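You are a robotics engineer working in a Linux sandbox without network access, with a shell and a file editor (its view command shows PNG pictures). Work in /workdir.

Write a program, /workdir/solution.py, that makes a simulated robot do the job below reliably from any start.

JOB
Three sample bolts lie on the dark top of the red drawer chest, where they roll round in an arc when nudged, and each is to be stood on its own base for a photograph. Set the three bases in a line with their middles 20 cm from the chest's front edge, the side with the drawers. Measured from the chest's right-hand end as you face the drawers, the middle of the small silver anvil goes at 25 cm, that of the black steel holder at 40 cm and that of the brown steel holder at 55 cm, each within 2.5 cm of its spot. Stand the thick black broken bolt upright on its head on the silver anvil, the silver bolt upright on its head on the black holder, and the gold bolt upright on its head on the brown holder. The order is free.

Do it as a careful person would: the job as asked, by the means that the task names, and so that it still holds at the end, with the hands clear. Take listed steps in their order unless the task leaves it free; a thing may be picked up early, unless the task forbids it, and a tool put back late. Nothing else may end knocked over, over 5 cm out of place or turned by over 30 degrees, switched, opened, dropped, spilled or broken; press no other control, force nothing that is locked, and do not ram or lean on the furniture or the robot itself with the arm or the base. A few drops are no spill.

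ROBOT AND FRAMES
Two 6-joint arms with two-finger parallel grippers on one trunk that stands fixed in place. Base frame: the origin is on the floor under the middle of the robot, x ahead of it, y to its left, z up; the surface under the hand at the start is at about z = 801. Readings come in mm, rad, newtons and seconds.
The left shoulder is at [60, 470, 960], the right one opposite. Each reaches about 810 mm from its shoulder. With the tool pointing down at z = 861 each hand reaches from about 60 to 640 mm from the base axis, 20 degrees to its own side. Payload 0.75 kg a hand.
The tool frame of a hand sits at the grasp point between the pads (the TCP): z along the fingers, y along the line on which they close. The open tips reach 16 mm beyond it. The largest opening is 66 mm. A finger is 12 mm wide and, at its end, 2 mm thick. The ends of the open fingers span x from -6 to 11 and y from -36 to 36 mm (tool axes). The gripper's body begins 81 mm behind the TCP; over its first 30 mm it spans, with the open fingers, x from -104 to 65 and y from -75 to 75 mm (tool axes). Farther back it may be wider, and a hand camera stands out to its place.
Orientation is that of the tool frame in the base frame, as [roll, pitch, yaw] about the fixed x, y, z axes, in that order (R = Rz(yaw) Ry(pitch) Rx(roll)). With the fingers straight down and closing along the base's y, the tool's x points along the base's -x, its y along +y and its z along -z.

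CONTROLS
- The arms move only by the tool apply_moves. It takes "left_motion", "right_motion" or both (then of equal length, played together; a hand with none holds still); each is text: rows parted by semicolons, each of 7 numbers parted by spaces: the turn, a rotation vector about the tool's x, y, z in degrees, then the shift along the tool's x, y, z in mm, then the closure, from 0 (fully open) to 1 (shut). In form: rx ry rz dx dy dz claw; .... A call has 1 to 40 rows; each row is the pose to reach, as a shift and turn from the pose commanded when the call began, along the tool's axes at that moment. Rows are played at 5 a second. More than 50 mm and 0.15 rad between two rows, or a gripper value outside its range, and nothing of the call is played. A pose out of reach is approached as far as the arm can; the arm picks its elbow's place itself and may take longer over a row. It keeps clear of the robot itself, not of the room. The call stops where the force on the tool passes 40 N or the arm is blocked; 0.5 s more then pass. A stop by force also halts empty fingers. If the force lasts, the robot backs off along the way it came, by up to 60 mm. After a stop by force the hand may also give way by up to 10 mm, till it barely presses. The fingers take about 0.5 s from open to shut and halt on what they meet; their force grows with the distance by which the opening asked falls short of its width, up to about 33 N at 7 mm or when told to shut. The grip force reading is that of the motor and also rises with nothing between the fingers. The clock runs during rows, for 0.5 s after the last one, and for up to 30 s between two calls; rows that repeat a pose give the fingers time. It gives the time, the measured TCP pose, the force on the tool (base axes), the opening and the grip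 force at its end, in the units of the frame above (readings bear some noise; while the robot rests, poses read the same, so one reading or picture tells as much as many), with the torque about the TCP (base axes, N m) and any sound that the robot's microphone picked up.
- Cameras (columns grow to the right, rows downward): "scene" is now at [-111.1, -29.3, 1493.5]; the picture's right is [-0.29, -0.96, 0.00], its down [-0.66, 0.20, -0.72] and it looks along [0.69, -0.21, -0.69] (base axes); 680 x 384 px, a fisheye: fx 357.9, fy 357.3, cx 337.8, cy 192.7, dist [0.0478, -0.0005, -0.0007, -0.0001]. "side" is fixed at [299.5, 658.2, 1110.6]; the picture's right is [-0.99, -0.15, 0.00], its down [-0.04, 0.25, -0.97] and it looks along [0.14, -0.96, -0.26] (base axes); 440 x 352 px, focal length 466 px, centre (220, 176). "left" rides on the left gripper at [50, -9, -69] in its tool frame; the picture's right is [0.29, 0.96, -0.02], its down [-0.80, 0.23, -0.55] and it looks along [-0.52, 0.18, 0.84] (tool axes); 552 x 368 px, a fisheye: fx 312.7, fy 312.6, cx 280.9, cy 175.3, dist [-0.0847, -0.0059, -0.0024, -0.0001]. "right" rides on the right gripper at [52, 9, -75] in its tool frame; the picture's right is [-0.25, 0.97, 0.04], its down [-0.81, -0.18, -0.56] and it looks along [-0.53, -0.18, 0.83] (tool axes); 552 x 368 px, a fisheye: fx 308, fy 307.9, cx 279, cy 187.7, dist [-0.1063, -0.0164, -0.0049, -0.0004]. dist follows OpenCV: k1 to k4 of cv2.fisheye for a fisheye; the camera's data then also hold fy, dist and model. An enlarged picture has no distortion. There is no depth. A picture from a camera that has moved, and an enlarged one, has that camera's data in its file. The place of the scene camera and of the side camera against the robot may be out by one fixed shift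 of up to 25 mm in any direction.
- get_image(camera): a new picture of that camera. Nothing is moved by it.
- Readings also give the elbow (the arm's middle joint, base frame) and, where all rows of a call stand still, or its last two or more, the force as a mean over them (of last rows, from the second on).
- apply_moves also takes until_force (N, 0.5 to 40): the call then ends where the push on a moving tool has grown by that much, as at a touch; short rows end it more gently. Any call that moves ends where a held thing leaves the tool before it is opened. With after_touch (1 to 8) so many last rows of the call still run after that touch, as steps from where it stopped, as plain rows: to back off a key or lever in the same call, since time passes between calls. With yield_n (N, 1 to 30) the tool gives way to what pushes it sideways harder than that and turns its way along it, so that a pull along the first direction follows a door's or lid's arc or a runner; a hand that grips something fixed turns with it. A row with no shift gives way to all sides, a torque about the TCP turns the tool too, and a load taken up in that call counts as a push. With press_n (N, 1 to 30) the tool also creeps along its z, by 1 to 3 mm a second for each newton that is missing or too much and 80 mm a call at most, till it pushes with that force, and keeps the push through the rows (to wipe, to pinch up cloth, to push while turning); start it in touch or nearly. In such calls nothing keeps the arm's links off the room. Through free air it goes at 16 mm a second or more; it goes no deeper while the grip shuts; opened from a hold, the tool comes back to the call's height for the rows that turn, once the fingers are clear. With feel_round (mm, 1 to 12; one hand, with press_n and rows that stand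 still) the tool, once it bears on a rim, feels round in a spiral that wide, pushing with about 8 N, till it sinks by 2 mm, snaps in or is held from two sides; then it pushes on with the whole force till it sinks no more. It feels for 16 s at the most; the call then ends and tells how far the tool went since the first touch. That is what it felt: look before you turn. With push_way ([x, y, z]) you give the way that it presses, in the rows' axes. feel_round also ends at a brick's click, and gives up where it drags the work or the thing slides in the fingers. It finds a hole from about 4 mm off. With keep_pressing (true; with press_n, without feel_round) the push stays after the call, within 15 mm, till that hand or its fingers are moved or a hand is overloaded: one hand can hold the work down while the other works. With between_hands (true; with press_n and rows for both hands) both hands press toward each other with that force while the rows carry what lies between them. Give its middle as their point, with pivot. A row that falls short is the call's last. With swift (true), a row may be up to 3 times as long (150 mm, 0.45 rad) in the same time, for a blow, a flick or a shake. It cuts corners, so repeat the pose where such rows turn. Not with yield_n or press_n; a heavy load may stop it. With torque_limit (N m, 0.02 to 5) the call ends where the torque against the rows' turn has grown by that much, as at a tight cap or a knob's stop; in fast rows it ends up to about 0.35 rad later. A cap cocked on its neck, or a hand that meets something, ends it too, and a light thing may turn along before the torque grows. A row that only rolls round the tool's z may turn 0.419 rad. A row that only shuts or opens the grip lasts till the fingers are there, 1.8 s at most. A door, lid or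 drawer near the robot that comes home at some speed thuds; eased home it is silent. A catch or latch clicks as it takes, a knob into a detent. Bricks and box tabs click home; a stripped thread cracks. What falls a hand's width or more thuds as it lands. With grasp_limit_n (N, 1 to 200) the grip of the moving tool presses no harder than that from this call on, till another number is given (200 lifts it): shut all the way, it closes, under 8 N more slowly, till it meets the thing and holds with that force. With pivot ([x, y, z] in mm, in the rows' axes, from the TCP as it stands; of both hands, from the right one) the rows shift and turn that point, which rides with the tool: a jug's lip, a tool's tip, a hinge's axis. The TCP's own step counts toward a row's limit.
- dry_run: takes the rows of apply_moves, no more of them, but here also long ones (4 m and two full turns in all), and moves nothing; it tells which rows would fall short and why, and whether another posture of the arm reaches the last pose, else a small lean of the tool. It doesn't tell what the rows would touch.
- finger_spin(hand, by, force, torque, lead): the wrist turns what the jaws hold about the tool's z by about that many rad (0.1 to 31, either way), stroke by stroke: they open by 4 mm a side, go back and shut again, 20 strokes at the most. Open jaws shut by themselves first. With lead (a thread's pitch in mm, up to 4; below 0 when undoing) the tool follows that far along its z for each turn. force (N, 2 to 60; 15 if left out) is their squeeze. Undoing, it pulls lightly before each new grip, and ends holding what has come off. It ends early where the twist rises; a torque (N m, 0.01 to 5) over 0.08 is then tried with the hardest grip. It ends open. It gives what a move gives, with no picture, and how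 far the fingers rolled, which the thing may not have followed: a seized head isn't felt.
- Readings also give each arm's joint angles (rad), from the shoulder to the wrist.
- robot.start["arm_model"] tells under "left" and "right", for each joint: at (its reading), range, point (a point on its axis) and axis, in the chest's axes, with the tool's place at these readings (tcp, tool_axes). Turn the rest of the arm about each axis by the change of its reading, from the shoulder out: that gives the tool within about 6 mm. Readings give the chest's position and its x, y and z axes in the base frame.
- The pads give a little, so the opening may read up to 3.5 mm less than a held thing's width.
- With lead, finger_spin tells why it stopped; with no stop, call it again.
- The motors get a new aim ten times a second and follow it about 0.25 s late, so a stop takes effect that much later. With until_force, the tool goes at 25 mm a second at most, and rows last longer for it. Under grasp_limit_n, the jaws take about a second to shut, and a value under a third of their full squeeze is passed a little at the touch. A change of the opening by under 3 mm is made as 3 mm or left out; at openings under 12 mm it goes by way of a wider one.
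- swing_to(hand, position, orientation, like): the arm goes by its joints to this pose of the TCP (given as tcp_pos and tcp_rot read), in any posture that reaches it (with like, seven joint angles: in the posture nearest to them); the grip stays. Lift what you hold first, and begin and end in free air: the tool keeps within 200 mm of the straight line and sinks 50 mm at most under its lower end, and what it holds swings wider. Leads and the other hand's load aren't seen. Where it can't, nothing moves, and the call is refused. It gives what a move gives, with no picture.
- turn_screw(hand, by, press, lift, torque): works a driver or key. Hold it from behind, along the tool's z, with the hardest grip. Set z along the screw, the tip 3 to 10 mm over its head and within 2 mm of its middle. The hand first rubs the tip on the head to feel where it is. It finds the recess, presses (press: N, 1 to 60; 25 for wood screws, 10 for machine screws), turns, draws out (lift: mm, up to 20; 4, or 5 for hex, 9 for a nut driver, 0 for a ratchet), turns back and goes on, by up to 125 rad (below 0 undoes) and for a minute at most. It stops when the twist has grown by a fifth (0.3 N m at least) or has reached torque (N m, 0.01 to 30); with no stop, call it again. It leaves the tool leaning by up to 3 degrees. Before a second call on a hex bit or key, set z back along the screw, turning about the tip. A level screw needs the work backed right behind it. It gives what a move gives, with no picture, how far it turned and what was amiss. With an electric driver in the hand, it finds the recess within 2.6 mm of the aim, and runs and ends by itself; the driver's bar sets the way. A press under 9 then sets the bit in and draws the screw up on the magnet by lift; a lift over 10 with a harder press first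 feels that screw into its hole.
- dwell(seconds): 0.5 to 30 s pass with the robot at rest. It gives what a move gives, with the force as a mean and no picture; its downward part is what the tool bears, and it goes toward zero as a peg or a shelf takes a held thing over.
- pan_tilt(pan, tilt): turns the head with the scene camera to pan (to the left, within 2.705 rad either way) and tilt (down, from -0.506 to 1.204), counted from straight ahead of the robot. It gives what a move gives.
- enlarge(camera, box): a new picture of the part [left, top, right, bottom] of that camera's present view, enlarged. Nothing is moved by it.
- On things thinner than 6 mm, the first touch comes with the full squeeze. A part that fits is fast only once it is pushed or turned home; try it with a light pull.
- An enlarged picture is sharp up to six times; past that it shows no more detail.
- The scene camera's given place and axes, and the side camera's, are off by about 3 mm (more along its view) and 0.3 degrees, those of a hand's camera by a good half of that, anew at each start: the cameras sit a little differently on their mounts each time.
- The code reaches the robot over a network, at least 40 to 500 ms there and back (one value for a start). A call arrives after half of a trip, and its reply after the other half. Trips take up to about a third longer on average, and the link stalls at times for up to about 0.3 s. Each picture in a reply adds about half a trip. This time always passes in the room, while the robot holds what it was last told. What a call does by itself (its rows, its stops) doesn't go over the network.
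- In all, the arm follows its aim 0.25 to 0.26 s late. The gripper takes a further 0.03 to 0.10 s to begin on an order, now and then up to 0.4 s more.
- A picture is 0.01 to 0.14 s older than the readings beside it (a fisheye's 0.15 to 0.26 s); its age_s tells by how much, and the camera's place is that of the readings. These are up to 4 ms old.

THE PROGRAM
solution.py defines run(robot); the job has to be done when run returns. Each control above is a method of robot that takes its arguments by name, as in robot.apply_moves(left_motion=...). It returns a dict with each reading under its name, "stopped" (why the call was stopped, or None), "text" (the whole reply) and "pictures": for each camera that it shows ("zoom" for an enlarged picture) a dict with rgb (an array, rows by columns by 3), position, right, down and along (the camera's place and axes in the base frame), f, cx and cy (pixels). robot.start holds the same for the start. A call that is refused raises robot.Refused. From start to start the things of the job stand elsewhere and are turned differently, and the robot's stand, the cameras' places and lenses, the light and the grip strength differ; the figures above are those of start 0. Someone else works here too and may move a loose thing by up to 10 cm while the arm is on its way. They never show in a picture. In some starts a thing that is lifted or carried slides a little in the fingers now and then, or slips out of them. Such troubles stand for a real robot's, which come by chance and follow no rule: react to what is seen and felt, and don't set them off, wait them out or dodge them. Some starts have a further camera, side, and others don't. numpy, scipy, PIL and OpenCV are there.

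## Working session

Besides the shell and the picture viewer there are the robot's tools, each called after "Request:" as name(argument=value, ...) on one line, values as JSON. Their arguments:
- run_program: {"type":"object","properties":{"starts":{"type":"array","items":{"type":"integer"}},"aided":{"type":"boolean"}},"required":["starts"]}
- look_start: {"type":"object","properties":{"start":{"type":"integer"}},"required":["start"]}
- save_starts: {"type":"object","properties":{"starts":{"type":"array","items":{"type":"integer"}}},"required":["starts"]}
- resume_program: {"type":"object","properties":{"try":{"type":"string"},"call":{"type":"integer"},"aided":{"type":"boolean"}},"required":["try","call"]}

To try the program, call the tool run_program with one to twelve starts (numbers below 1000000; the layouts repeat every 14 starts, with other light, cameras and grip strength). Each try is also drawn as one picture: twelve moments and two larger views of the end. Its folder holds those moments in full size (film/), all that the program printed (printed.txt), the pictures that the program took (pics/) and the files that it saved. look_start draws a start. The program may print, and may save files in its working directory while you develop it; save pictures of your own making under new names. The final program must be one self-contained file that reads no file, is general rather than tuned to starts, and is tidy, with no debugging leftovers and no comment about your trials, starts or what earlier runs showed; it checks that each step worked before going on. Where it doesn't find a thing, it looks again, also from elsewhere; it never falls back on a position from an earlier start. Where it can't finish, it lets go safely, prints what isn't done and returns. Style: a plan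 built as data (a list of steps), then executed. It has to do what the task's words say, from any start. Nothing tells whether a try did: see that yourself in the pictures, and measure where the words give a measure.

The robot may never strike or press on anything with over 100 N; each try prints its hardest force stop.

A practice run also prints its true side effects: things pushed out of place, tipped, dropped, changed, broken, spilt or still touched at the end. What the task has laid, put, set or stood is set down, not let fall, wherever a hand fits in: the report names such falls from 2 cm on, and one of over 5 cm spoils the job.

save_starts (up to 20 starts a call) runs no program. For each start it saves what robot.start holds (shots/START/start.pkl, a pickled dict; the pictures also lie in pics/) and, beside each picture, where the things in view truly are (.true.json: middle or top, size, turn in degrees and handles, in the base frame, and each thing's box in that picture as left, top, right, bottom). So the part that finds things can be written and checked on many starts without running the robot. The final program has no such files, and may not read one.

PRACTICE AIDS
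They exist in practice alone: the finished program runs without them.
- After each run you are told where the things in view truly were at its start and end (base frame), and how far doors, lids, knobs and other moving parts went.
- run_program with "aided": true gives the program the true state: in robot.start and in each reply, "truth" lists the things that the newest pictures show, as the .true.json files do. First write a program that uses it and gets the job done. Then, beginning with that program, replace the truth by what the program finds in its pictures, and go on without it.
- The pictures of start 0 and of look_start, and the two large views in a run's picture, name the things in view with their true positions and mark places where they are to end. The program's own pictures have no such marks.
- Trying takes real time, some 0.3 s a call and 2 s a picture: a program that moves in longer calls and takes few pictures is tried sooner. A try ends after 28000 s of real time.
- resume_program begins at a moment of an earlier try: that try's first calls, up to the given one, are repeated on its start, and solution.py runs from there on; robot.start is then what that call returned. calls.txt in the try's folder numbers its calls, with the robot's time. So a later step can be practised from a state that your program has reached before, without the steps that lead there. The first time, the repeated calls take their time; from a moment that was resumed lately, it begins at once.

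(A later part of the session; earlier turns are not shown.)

```bash
cd /workdir && ls && wc -l src/* && cat build.sh && cat src/a_head.py src/b_shapes.py
```

```text
__pycache__
build.sh
debug_tail.py
dev.py
dump.py
ed.py
explib.py
handfits.pkl
hardseeds
kin.py
lg
m1.png
m2.png
mont.py
old
pics
rep
runs
sh.py
sh2.py
sh3.py
shots
sim.out
sim.py
solution.py
src
start0
t1.py
t10.py
t11.py
t12.py
t13.py
t14.py
t15.py
t16.py
t16a.out
t16b.out
t2.py
t3.py
t4.py
t5.py
t6.py
t7.py
t8.py
t9.py
worlds.pkl
   91 src/a_head.py
  161 src/b_shapes.py
  244 src/c_pictures.py
  183 src/d_world.py
  305 src/e_arm.py
  231 src/f_plan.py
  281 src/g_steps.py
 1496 total
#!/bin/bash
cd /workdir; cat src/*.py "$@" > solution.py; python -m py_compile solution.py && wc -l solution.py
"""Set three bases in a line on the drawer chest and stand a bolt on its head on each.

Lengths are in mm.  A pose is a 4 x 4 matrix.  A thing's z axis runs from its foot
(a bolt's head) to its top.
"""
import functools
import itertools
from collections import Counter, namedtuple

import cv2
import numpy as np
from scipy import ndimage, optimize
from scipy.spatial import ConvexHull
from scipy.spatial.transform import Rotation

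# The job: each base's spot (from the chest's front edge, from its right end), each bolt's base.
SPOT_OF = {"anvil": (200, 250), "black holder": (200, 400), "brown holder": (200, 550)}
BASE_OF = {"broken bolt": "anvil", "silver bolt": "black holder", "gold bolt": "brown holder"}

TOP = 800.0     # the height given to the chest's top; cameras and hands are measured against it
UP = np.array([0.0, 0.0, 1.0])


class Setback(Exception):
    """A step cannot go on as it was planned."""


def attempt(action, *arguments):
    """Do something, and tell whether it went through."""
    try:
        action(*arguments)
    except Setback as setback:
        print(setback)
        return False
    return True


# ---------------------------------------------------------------- geometry

def unit(v):
    return v / (np.linalg.norm(v, axis=-1, keepdims=True) + 1e-12)


def pose(position=(0, 0, 0), axes=np.eye(3)):
    result = np.eye(4)
    result[:3, :3], result[:3, 3] = axes, position
    return result


def inverse(p):
    return pose(-p[:3, :3].T @ p[:3, 3], p[:3, :3].T)


def apply(p, points):
    return np.asarray(points, float) @ p[:3, :3].T + p[:3, 3]


def spin(vector):
    return cv2.Rodrigues(np.asarray(vector, float))[0]


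def spin_vector(axes):
    return Rotation.from_matrix(axes).as_rotvec()


def turn(axis, degrees):
    return spin(np.radians(degrees) * np.eye(3)["xyz".index(axis)])


def turn_between(a, b):
    """The shortest turn that takes direction a to direction b."""
    cross = np.cross(a, b)
    return spin(unit(cross) * np.arctan2(np.linalg.norm(cross), a @ b))


def angle(a, b):
    return np.degrees(np.arccos(np.clip(unit(a) @ unit(b), -1, 1)))


def heading(v):
    return np.degrees(np.arctan2(v[1], v[0]))


def shifted(p, by):
    return pose(p[:3, 3] + by, p[:3, :3])


def turned_about(point, axes):
    return pose(point - axes @ point, axes)


# ---------------------------------------------------------------- shapes

def hidden_by(planes, points, eye):
    """Which points lie behind a convex solid, given as rows [normal, offset]."""
    height = points @ planes[:, :3].T - planes[:, 3] + 0.05
    rate = (eye - points) @ planes[:, :3].T
    cross = -height / np.where(np.abs(rate) < 1e-9, 1e-9, rate)
    enter = np.where(rate < 0, cross, 0).max(axis=1)
    leave = np.where(rate >= 0, cross, 1).min(axis=1)
    return enter < leave


class Shape:
    """A stack of convex turned or six-sided parts, with sample points on its edges.

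    A part is (sides, rings).  A ring is (radius, height, weight of its edge, mark),
    where mark says that the face after the ring is a bright, bare rim.
    """

    def __init__(self, *parts):
        rows, self.solids, self.drums = [], [], []
        for index, (sides, rings) in enumerate(parts):
            rings = np.array(rings, float)
            around = np.arange(sides + 1) * 2 * np.pi / sides
            radial = np.c_[np.cos(around), np.sin(around), 0 * around]
            corners = rings[:, 0, None, None] * radial + rings[:, 1, None, None] * UP
            along = np.diff(corners, axis=1)
            rising = np.diff(corners[:, :-1] + along / 2, axis=0)
            cap = np.tile(UP, (1, sides, 1))
            normals = np.vstack([-cap, unit(np.cross(along[1:], rising)), cap])
            for i, j in itertools.product(range(len(rings)), range(sides)):
                bright = np.zeros(6)
                if rings[i, 3]:
                    bright = np.r_[unit(rising[i, j]), normals[i + 1, j]]
                elif i and rings[i - 1, 3]:
                    bright = np.r_[-unit(rising[i - 1, j]), normals[i, j]]
                edges = [(along[i, j], normals[i, j], rings[i, 2], bright)]
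                if i + 1 < len(rings) and rings[i + 1, 1] - rings[i, 1] > 3:
                    edges.append((corners[i + 1, j] - corners[i, j], normals[i + 1, j - 1],
                                  0.7 * (sides == 6), np.zeros(6)))
                for step, other, weight, mark in edges:
                    count = max(1, round(np.linalg.norm(step) / 1.5))
                    rows += [np.r_[corners[i, j] + step * (k + 0.5) / count, unit(step),
                                   normals[i + 1, j], other, mark, weight, index]
                             for k in range(count)]
            anchors = np.vstack([corners[:1, :-1], corners[:, :-1]])
            planes = np.dstack([normals, (normals * anchors).sum(axis=2)]).reshape(-1, 4)
            self.solids.append(np.unique(planes.round(4), axis=0))
            self.drums.append((rings[:, 0].max(), rings[0, 1], rings[-1, 1]))
        self.samples = np.array(rows)
        self.radius, self.length = self.drums[0][0], self.drums[-1][2]

    def edges(self, eye):
        """Points, tangents, ways to the bright side and weights of the edges in view."""
        s = self.samples
        sight = eye - s[:, :3]
        front_a = (sight * s[:, 6:9]).sum(axis=1) > 0
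        front_b = (sight * s[:, 9:12]).sum(axis=1) > 0
        is_ring = np.abs(s[:, 5]) < 0.1
        weight = np.where((front_a != front_b) & ~is_ring, 1.0, s[:, 18] * (front_a | front_b))
        s, weight = s[weight > 0], weight[weight > 0]
        for index, planes in enumerate(self.solids):
            others = s[:, 19] != index
            weight[others] *= ~hidden_by(planes, s[others, :3], eye)
        s, weight = s[weight > 0], weight[weight > 0]
        rim_seen = (unit(eye - s[:, :3]) * s[:, 15:18]).sum(axis=1) > 0.25
        return s[:, :3], s[:, 3:6], s[:, 12:15] * rim_seen[:, None], weight


def anvil_shape(foot, step, post, height, bevel):
    return Shape((36, [(foot, 0.3, 0.7, 0), (foot, step - bevel, 0.7, 0),
                       (foot - bevel, step, 0.5, 0)]),
                 (24, [(post, step, 0.5, 0), (post, height - bevel, 0.7, 0),
                       (post - bevel, height, 0.7, 0)]))


def holder_shape(foot, step, post, height, bevel, bore):
    return Shape((36, [(foot, 0.3, 1, 0), (foot, step - bevel, 0.6, 1),
                       (foot - bevel, step, 0.6, 0)]),
                 (36, [(post, step, 0, 0), (post, height - bevel, 0.6, 1),
                       (post - bevel, height, 0.6, 0), (bore + bevel, height, 0.6, 1),
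                       (bore, height, 0.3, 0)]))


def bolt_shape(flats, head, shank, length):
    corner = flats / np.sqrt(3)
    return Shape((6, [(corner, 0.05 * head, 1, 0), (corner, 0.97 * head, 1, 0)]),
                 (24, [(shank, head, 0.3, 0), (shank, length - 0.5, 1, 0)]))


SHAPES = {
    "anvil": anvil_shape(20.0, 20.0, 9.5, 45.0, 1.4),
    "black holder": holder_shape(23.0, 18.0, 17.0, 48.0, 1.0, 7.5),
    "brown holder": holder_shape(25.0, 15.0, 20.0, 40.0, 1.0, 7.5),
    "broken bolt": bolt_shape(36.0, 15.0, 11.85, 81.0),
    "silver bolt": bolt_shape(30.0, 12.5, 10.0, 72.5),
    "gold bolt": bolt_shape(30.0, 12.5, 10.0, 72.5),
}
KILOS = {"anvil": 0.25, "black holder": 0.38, "brown holder": 0.42,
         "broken bolt": 0.37, "silver bolt": 0.22, "gold bolt": 0.22}


def box_points(low, high, spacing):
    """A grid of points on the faces of a box."""
    lines = [np.linspace(a, b, 2 + int(abs(b - a) / spacing)) for a, b in zip(low, high)]
    points = np.array(list(itertools.product(*lines)))
    return points[((points == low) | (points == high)).any(axis=1)]


class Thing(namedtuple("Thing", "name place size score", defaults=(pose(), 1.0, 0.0))):
    """A base or bolt at a pose; score tells how well that matched a picture."""

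    shape = property(lambda self: SHAPES[self.name])
    is_bolt = property(lambda self: self.name in BASE_OF)
    foot = property(lambda self: self.place[:3, 3])
    axis = property(lambda self: self.place[:3, 2])
    top = property(lambda self: self.foot + self.axis * self.size * self.shape.length)
    middle = property(lambda self: (self.foot + self.top) / 2)
    upright = property(lambda self: self.axis[2] > 0.9)
    thickness = property(lambda self: 2 * self.size * self.shape.drums[1][0])

    def at(self, place):
        return self._replace(place=place)

    def moved(self, by):
        return self.at(shifted(self.place, by))

    def rolls(self):
        """The thing as it is and, where that shows, rolled about its axis."""
        return [self.at(self.place @ pose(axes=turn("z", roll)))
                for roll in ((0, -20, 20) if self.is_bolt else (0,))]

    def solids(self):
        """Its convex parts, each as rows [normal, offset]."""
        return [np.c_[normals, self.size * planes[:, 3] + normals @ self.foot]
                for planes in self.shape.solids
                for normals in [planes[:, :3] @ self.place[:3, :3].T]]

    def skin(self):
        """Points all over its surface."""
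        around = np.arange(8) * np.pi / 4
        return apply(self.place, self.size * np.vstack([
            np.c_[radius * np.cos(around), radius * np.sin(around), height + 0 * around]
            for radius, low, high in self.shape.drums for height in np.linspace(low, high, 4)]))

    def distance(self, points):
        x, y, z = apply(inverse(self.place), points).T / self.size
        return self.size * np.min([
            np.hypot(np.maximum(np.hypot(x, y) - radius, 0), z - np.clip(z, low, high))
            for radius, low, high in self.shape.drums], axis=0)

    def resting(self, tipped, yaw=0):
        """The thing standing or lying on the chest's top, its middle over the origin."""
        (foot, _, step), (post, _, length) = self.size * np.array(self.shape.drums)
        place = pose()
        if tipped:
            foot *= np.cos(np.pi / 6) if self.is_bolt else 1
            droop = np.degrees(np.arctan2(foot - post, length - step)) * (self.name != "anvil")
            axes = turn("y", 90 + droop) @ turn("z", 30)
            place = pose([-length / 2, 0, foot - axes[2, 2] * step], axes)
        return self.at(pose(UP * TOP, turn("z", yaw)) @ place)
```

```bash
cd /workdir && cat src/c_pictures.py src/d_world.py
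```

```text
# ---------------------------------------------------------------- pictures

CELL = 3    # pixels to a square of the coarse search


def camera_axes(picture):
    return np.array([picture["right"], picture["down"], picture["along"]], float)


def carried(picture, by):
    """The picture with its camera's pose changed by a pose."""
    right, down, along = camera_axes(picture) @ by[:3, :3].T
    return dict(picture, position=apply(by, picture["position"]),
                right=right, down=down, along=along)


def project(picture, points):
    """The pixels at which a picture shows the given points."""
    local = (np.asarray(points, float) - picture["position"]) @ camera_axes(picture).T
    x, y, z = np.moveaxis(local, -1, 0)
    if "dist" in picture:
        off_axis = np.hypot(x, y) + 1e-9
        theta = np.minimum(np.arctan2(off_axis, z), 1.15)
        gain = theta * np.polyval([*picture["dist"][::-1], 1], theta ** 2) / off_axis
    else:
        gain = 1 / np.maximum(z, 1e-3)
    return np.stack([picture["cx"] + picture["f"] * gain * x,
                     picture["cy"] + picture.get("fy", picture["f"]) * gain * y], axis=-1)


def sample(image, pixels):
    return cv2.remap(image, pixels.astype(np.float32), None, cv2.INTER_LINEAR,
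                     borderMode=cv2.BORDER_REPLICATE)


def within(image, pixels, margin=0):
    size = np.array(image.shape[1::-1]) - 1
    return ((pixels >= margin) & (pixels <= size - margin)).all(axis=-1)


def contrast(gx, gy, nx, ny, polarity=0):
    """How steeply a picture changes across an edge, less its change along the edge."""
    across, along = gx * nx + gy * ny, gy * nx - gx * ny
    steep = np.sqrt((across ** 2).mean(axis=-1))
    steep = np.where(polarity * across.sum(axis=-1) < 0, 0.1 * steep, steep)
    return np.maximum(steep - 1.5 * np.sqrt((along ** 2).mean(axis=-1)), 0)


class View:
    """A picture redrawn as if aimed at a point, at so many pixels a mm there.

    Screens are convex solids that hide what lies behind them.
    """

    def __init__(self, picture, centre, reach, density, screens=()):
        self.eye, self.density, self.screens = np.array(picture["position"]), density, screens
        axes = Rotation.from_matrix(camera_axes(picture)).as_matrix()
        self.axes = axes @ turn_between(axes[2], unit(centre - self.eye)).T
        self.f = density * np.linalg.norm(centre - self.eye)
        self.half = int(reach * density)
        grid = np.dstack(np.meshgrid(*[np.arange(2 * self.half + 1.0)] * 2))
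        source = project(picture, self.eye + 100 * self.rays(grid))
        shrink = np.linalg.norm(source[self.half, self.half + 1] - source[self.half, self.half])
        image = picture["rgb"].astype(np.float32)
        image = cv2.GaussianBlur(image, (0, 0), max(0.5, 0.45 * shrink))
        self.rgb = sample(image, source)
        self.valid = ndimage.binary_erosion(within(image, source, 1), iterations=2)
        smooth = cv2.GaussianBlur(self.rgb, (0, 0), 0.8)
        self.gx = cv2.Sobel(smooth, -1, 1, 0, scale=1 / 8) * self.valid[..., None]
        self.gy = cv2.Sobel(smooth, -1, 0, 1, scale=1 / 8) * self.valid[..., None]
        size = np.sqrt((self.gx ** 2 + self.gy ** 2).mean(axis=2))[self.valid]
        self.grain = 0.4 + 2.5 * (np.percentile(size, 35) if size.size else 1)

    def rays(self, pixels):
        flat = (pixels - self.half) / self.f
        return unit(np.concatenate([flat, np.ones_like(flat[..., :1])], axis=-1) @ self.axes)

    def pixels(self, points):
        local = (points - self.eye) @ self.axes.T
        return self.half + self.f * local[..., :2] / np.maximum(local[..., 2:], 1e-3)

    def shows(self, points):
        pixels = self.pixels(points)
        shown = within(self.rgb, pixels)
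        column, row = pixels[shown].round().astype(int).T
        shown[shown] = self.valid[row, column]
        for planes in self.screens:
            shown &= ~hidden_by(planes, points, self.eye)
        return shown

    def outline(self, thing):
        """A thing's edges here: points, normals, polarity, weights and the share in view."""
        axes = thing.place[:3, :3]
        points, tangents, bright, weight = thing.shape.edges(
            (self.eye - thing.foot) @ axes / thing.size)
        points = apply(thing.place, thing.size * points)
        pixels = self.pixels(points)
        tangents = self.pixels(points + tangents @ axes.T) - pixels
        weight = weight * np.minimum(1, np.linalg.norm(tangents, axis=1) / self.density)
        normals = unit(tangents[:, ::-1] * [1, -1])
        to_bright = self.pixels(points + bright @ axes.T) - pixels
        polarity = np.sign((to_bright * normals).sum(axis=1).round(3))
        keep = self.shows(points)
        share = weight[keep].sum() / (weight.sum() + 1e-9)
        return points[keep], normals[keep], polarity[keep], weight[keep], share

    def tint(self, thing):
        """The logarithm of the colour inside a thing's outline, against the top around it."""
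        points = self.outline(thing)[0]
        inner = (points + thing.foot + np.outer((points - thing.foot) @ thing.axis, thing.axis)) / 2
        inner = np.vstack([inner[self.shows(inner)], thing.middle])
        return np.log((np.median(sample(self.rgb, self.pixels(inner)[None])[0], axis=0) + 10)
                      / (np.percentile(self.rgb[self.valid], 40, axis=0) + 10))

    def colour(self, thing):
        red, green, blue = self.tint(thing)
        if max(red - green, green - blue) > 0.18:
            return "brown" if red - green > green - blue else "gold"
        return "black" if green < -0.4 else "silver"

    def nearest_edges(self, pixels, normals, polarity, window):
        """For each edge point: how far off the likeliest edge is, and how clear it is."""
        steps = np.arange(-np.ceil(2 * window) - 1, np.ceil(2 * window) + 2)
        lines = pixels[:, None] + normals[:, None] * steps[:, None]
        steep = contrast(sample(self.gx, lines), sample(self.gy, lines),
                         normals[:, :1, None], normals[:, 1:, None], polarity[:, None])
        before, here, after = steep[:, :-2], steep[:, 1:-1], steep[:, 2:]
        offset = steps[1:-1] + np.clip(
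            0.5 * (after - before) / np.maximum(2 * here - before - after, 1e-6), -0.5, 0.5)
        clear = here ** 2 / (here ** 2 + self.grain ** 2) * (here >= before) * (here > after)
        merit = clear * here ** 0.2 * np.exp(-0.5 * (offset / window) ** 2)
        chosen = np.arange(len(pixels)), merit.argmax(axis=1)
        return offset[chosen], clear[chosen]

    def edge_maps(self):
        """For twelve directions: how clear an edge lies in each square of CELL pixels."""
        maps = []
        for direction in np.arange(12, dtype=np.float32) * np.pi / 12:
            steep = contrast(self.gx, self.gy, np.cos(direction), np.sin(direction))
            clear = (steep ** 2 / (steep ** 2 + self.grain ** 2)).astype(np.float32)
            clear = cv2.dilate(clear, np.ones((CELL, CELL), np.uint8))
            maps.append(cv2.GaussianBlur(clear, (0, 0), 0.5 * CELL)[::CELL, ::CELL])
        maps = np.array(maps)
        return maps - 0.6 * maps.mean(axis=0)

    def slide(self, thing, reach):
        """Slide a thing's outline over the view: the best (merit, ray through its middle)."""
        points, normals, _, weight, _ = self.outline(thing)
        if len(points) < 20:
            return []
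        span = int(reach * self.density / CELL)
        cells = (self.pixels(points) / CELL).round().astype(int)
        bins = (np.arctan2(normals[:, 1], normals[:, 0]) * 12 / np.pi).round().astype(int) % 12
        padded = np.pad(self.edge_maps, ((0, 0), (span, span + 2), (span, span + 2)))
        side = 2 * span + 1
        merit = np.zeros((side, side), np.float32)
        for (column, row), direction, share in zip(cells, bins, (weight / weight.sum()).tolist()):
            merit += share * padded[direction, row:row + side, column:column + side]
        peaks = np.argwhere(merit == cv2.dilate(merit, np.ones((5, 5), np.uint8)))
        peaks = peaks[np.argsort(-merit[tuple(peaks.T)])[:2]]
        middle = self.pixels(thing.middle)
        return [(merit[tuple(p)], self.rays(middle + CELL * (p[::-1] - span))) for p in peaks]

    def refine(self, thing, ways, windows=(3, 2, 2, 1.2, 1.2, 0.7, 0.7, 0.5, 0.5)):
        """Draw a thing's edges onto those of the view, by the ways that freedoms() gives."""
        spent = np.zeros(len(ways))
        for window in (*windows, None):
            points, normals, polarity, weight, share = self.outline(thing)
            if len(points) < 20:
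                return thing._replace(score=0.0)
            pixels = self.pixels(points)
            offset, clear = self.nearest_edges(pixels, normals, polarity,
                                               max(1.0, (window or windows[-1]) * self.density))
            if window is None:
                near = np.exp(-0.5 * (offset / max(0.8, 0.5 * self.density)) ** 2)
                score = np.average(clear * near, weights=weight) * min(1, 3 * share)
                return thing._replace(score=score)
            flow = (ways[:, None, :3] + np.cross(ways[:, None, 3:6], points - thing.middle)
                    + ways[:, None, 6:] * (points - thing.foot))
            slopes = ((self.pixels(points + 0.01 * flow) - pixels) * normals).sum(axis=2).T * 100
            spread, step = max(0.5, 0.6 * window * self.density), 0 * spent
            for _ in range(3):
                trust = 0.3 * weight * clear / (spread ** 2 + (offset - slopes @ step) ** 2)
                step = np.linalg.solve((slopes.T * trust) @ slopes + np.eye(len(spent)),
                                       (slopes.T * trust) @ offset - spent)
            spent += step
            change = step @ ways
            place = turned_about(thing.middle, spin(change[3:6])) @ thing.place
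            thing = Thing(thing.name, shifted(place, change[:3]), thing.size * (1 + change[6]))


def freedoms(shift=(0, 0, 0), degrees=(0, 0, 0), growth=0, axes=np.eye(3)):
    """The ways in which a thing may be off, each at its likely size.

    A row holds a shift (3), a turn about its middle (3) and a growth about its foot (1).
    """
    rows = np.diag([*shift, *np.radians(degrees), growth])
    rows[:, :3], rows[:, 3:6] = rows[:, :3] @ axes.T, rows[:, 3:6] @ axes.T
    return rows[np.abs(rows).sum(axis=1) > 0]


def best_fit(view, thing, guesses, ways, count=4):
    """Refine the likeliest of the guesses, which are (merit, thing), and keep the best."""
    likeliest = sorted(guesses, key=lambda guess: -guess[0])[:count]
    return max((view.refine(guess, ways) for _, guess in likeliest),
               key=lambda fit: fit.score, default=thing._replace(score=0.0))


def find_resting(view, variants, reach, growth=0):
    """The best fit near a view's middle among variants of a thing, each kept at its height."""
    def on_ray(thing, ray):
        return thing.moved(view.eye - thing.middle
                           + ray * (thing.middle[2] - view.eye[2]) / ray[2])

    guesses = [(merit, on_ray(thing, ray)) for thing in variants
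               for merit, ray in view.slide(on_ray(thing, view.axes[2]), reach)]
    ways = freedoms((5, 5, 0), (0, 0, 8), growth)
    fit = best_fit(view, variants[0], guesses, ways)
    if fit.is_bolt and not fit.upright:
        rolling = freedoms(degrees=(0, 0, 5), axes=fit.place[:3, :3])
        fit = best_fit(view, fit, [(0, rolled) for rolled in fit.rolls()], np.vstack([ways, rolling]))
    return fit


def find_near(picture, variants, reach, ways, screens):
    """The best fit in a hand's picture among variants of a thing.

    It may be up to reach mm off, but less in height.
    """
    thing = variants[0]
    view = View(picture, thing.middle, thing.shape.length / 2 + 20 + reach, 2.0, screens)
    guesses = []
    for variant, farther in itertools.product(variants, np.arange(-(reach // 12), 1 + reach // 12)):
        sight = variant.middle - view.eye
        distance = np.linalg.norm(sight) + 9 * farther
        guesses += [(merit, variant.moved(ray * distance - sight)) for merit, ray
                    in view.slide(variant.moved(unit(sight) * distance - sight), reach)]
    level = [guess for guess in guesses if abs(guess[1].middle[2] - thing.middle[2]) < 13 + reach / 5]
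    fit = best_fit(view, thing, level + [(np.inf, thing)], ways, 4 + reach // 8)
    view = View(picture, fit.middle, thing.shape.length / 2 + 20, 3.0, screens)
    return view.refine(fit, ways, (1, 0.7, 0.7, 0.5, 0.5, 0.4))


# ---------------------------------------------------------------- the chest and what is on it

DEPTH = 356.0   # of the chest's top, up to the board at its back; it gives the scene its scale
BEVEL = 3.0     # of the top's edges
BOARD = 230.0   # the board's height over the top
COLOUR_OF = {"anvil": "silver", "black holder": "black", "brown holder": "brown",
             "broken bolt": "black", "silver bolt": "silver", "gold bolt": "gold"}
SURE = 0.38     # the least score of a fit that is believed
PLAIN = 0.53    # the same for the last thing of its kind, whatever colour it seems to have
OUTLOOKS = ((-0.17, 0.87), (-0.4, 0.8), (0.1, 0.87), (-0.25, 0.95))     # the head's pan and tilt


def top_view(picture, frame, back, left):
    """A picture redrawn from above: the logarithm of its colours on a grid in a frame."""
    back, left = np.meshgrid(back, left, indexing="ij")
    pixels = project(picture, apply(frame, np.dstack([back, left, 0 * back])))
    return np.log(sample(picture["rgb"].astype(np.float32), pixels) + 10)


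def steps_across(strip):
    """How much the colour changes from row to row, over most of a strip's width."""
    change = ndimage.gaussian_filter1d(strip, 1.2, axis=0, order=1)
    return np.abs(np.median(change, axis=1)).max(axis=1)


def first_step(strip):
    """The row of the first long edge in a strip."""
    size = steps_across(strip)
    rows = np.flatnonzero((size > 0.03) & (size == ndimage.maximum_filter1d(size, 5)))
    if not len(rows):
        raise Setback("an edge of the chest is not in view")
    return rows[0] + 0.0


def find_chest(picture):
    """The top's depth, and a frame at its front right corner: x to the back, y to the left."""
    def far_steps(yaw):
        return steps_across(top_view(picture, pose(UP * TOP, turn("z", yaw)), far, length[::5]))

    far, length, out = np.arange(450, 800), np.arange(-400, 250, 2), np.arange(450)
    yaw = 0
    for offsets in (np.arange(-20, 20, 0.8), np.arange(-0.8, 0.8, 0.1)):
        yaw = max(yaw + offsets, key=lambda trial: (far_steps(trial) ** 2).sum())
    frame, middle = pose(UP * TOP, turn("z", yaw)), far[far_steps(yaw).argmax()] - DEPTH / 2
    back = first_step(top_view(picture, frame, middle + out, length))
    front = first_step(top_view(picture, frame, middle - out, length)) + BEVEL
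    right = first_step(top_view(picture, frame, middle + np.arange(-140, 140), -300 - out)
                       .swapaxes(0, 1)) + BEVEL
    if abs(back + front - DEPTH) > 0.1 * DEPTH:
        raise Setback("the chest's top was not recognised")
    return back + front, frame @ pose([middle - front, -300 - right, 0])


class World:
    """What the cameras have seen: the chest, the job's things and other small things."""

    def __init__(self, robot):
        self.robot, self.camera_shift = robot, pose()
        self.outlook, self.wide, self.close_ups = None, None, []
        self.chest, self.things, self.clutter = None, {}, []
        self.first_seen = {}        # each thing as it was first found, for its size and score
        self.fallen = set()         # the things that slipped out and were not set down since
        self.failures = Counter()   # how often each way of holding a thing came to nothing

    def face(self, outlook):
        if outlook != self.outlook:
            self.robot.pan_tilt(pan=outlook[0], tilt=outlook[1])
            self.robot.dwell(seconds=0.5)
            self.wide = self.robot.get_image(camera="scene")["pictures"]["scene"]
        self.outlook, self.close_ups = outlook, []

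    def enlarged(self, pixel, half):
        centre = np.clip(pixel, half, np.array(self.wide["rgb"].shape[1::-1]) - half)
        box = np.r_[centre - half, centre + half].astype(int).tolist()
        return carried(self.robot.enlarge(camera="scene", box=box)["pictures"]["zoom"],
                       self.camera_shift)

    def overview(self):
        return self.enlarged([self.wide["cx"], self.wide["cy"]], 190)

    def close_up(self, point):
        """An enlarged picture of a point: a new one, unless one of this survey shows it."""
        for picture in self.close_ups:
            if within(picture["rgb"], project(picture, point), len(picture["rgb"]) / 4):
                return picture
        pixel = project(carried(self.wide, self.camera_shift), point)
        self.close_ups.append(self.enlarged(pixel, 56))
        return self.close_ups[-1]

    def measure_chest(self, outlook):
        """Find the chest, and from its depth the camera's height over it."""
        self.face(outlook)
        picture = self.overview()
        depth, _ = find_chest(picture)
        shift = pose(UP * (picture["position"][2] - TOP) * (DEPTH / depth - 1))
        _, self.chest = find_chest(carried(picture, shift))
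        self.camera_shift = shift

    def missing(self):
        return [name for name in SHAPES if name not in self.things]

    def others(self, name):
        return [thing for thing in self.things.values() if thing.name != name]

    def fit(self, picture, point, variants, reach, growth=0):
        """The best fit of a thing near a point, and whether it has the thing's colour."""
        screens = [solid for other in self.others(variants[0].name)
                   if np.linalg.norm(other.middle - point) < 170 for solid in other.solids()]
        view = View(picture, point, 85, 2.0, screens)
        thing = find_resting(view, variants, reach, growth)
        return thing, thing.score > SURE and view.colour(thing) == COLOUR_OF[thing.name]

    def fits(self, name, tipped, spots, close_up):
        """The fits of a standing or tipped thing at the spots, and of a bolt on the bases."""
        thing = self.first_seen.get(name, Thing(name))
        yaws = range(0, 360, 8) if tipped else range(0, 60 if thing.is_bolt else 1, 15)
        variants = [thing.resting(tipped, yaw) for yaw in yaws]
        growth = 0 if thing.is_bolt or name in self.first_seen else 0.05
        places = [(spot, variants) for spot in spots]
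        if thing.is_bolt and not tipped:
            places += [(base.top + UP * thing.shape.length / 2,
                        [variant.moved(base.top - base.foot) for variant in variants])
                       for base in self.things.values() if base.upright and not base.is_bolt]
        return [self.fit(close_up(spot), spot, variants, 40, growth) for spot, variants in places]

    def accept(self, things):
        """Take in the best fits of missing things that do not run into known ones."""
        for thing in sorted(things, key=lambda fit: -fit.score):
            if thing.name not in self.things and all(
                    other.distance([thing.middle])[0] > 3 for other in self.things.values()):
                self.things[thing.name] = thing
                self.first_seen.setdefault(thing.name, thing)

    def busy_spots(self, picture):
        """The places on the top where something with sharp edges lies."""
        back, left = np.arange(9, DEPTH - 6, 2), np.arange(9, 950, 2)
        image = top_view(picture, self.chest, back, left)
        slope = np.hypot(*[ndimage.gaussian_filter(image, (0.8, 0.8, 0), order)
                           for order in ((1, 0, 0), (0, 1, 0))]).max(axis=2)
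        busy = ndimage.gaussian_filter(np.minimum(slope / 0.08, 1) ** 2, 6)
        peaks = np.argwhere((busy == ndimage.maximum_filter(busy, 21)) & (busy > 0.4))
        spots = [apply(self.chest, [back[row], left[column], 0]) for row, column in peaks]
        return [spot for spot in spots if within(picture["rgb"], project(picture, spot))]

    def search(self, overview, close_up):
        """Look for the missing things wherever an overview shows something."""
        spots = self.busy_spots(overview)
        for kind, attitudes in ((SPOT_OF, [False]), (BASE_OF, [True, False]), (SPOT_OF, [True])):
            fits = [fit for name in self.missing() if name in kind for tipped in attitudes
                    for fit in self.fits(name, tipped, spots, close_up)]
            self.accept(thing for thing, has_its_colour in fits if has_its_colour)
            if sum(name in kind for name in self.missing()) == 1:
                self.accept(thing for thing, _ in fits if thing.score > PLAIN)
        self.clutter = [spot for spot in spots if all(
            thing.distance([spot])[0] > 25 for thing in self.things.values())]

    def still_there(self, known):
        """Whether the scene camera shows a thing where it was."""
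        self.face(OUTLOOKS[0])
        thing, has_its_colour = self.fit(self.close_up(known.middle), known.middle, [known], 6)
        return has_its_colour and np.linalg.norm(thing.middle - known.middle) < 4

    def survey(self):
        """Find each thing where it was last, or else anywhere on the top."""
        self.face(OUTLOOKS[0])
        for known in sorted(self.things.values(), key=lambda thing: not thing.is_bolt):
            del self.things[known.name]
            thing, has_its_colour = self.fit(self.close_up(known.middle), known.middle, [known], 30)
            if has_its_colour and thing.score > 0.75 * self.first_seen[thing.name].score:
                self.accept([thing])
        if self.missing():
            self.search(self.overview(), self.close_up)

    def spot(self, name):
        return apply(self.chest, [*SPOT_OF[name], 0])

    def distance(self, points, things):
        """How far each point is from the board and from the given things."""
        back, left, up = apply(inverse(self.chest), points).T
        board = np.linalg.norm(np.maximum([DEPTH - back, -30 - left, up - BOARD], 0), axis=0)
        return np.min([board] + [thing.distance(points) for thing in things], axis=0)
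```

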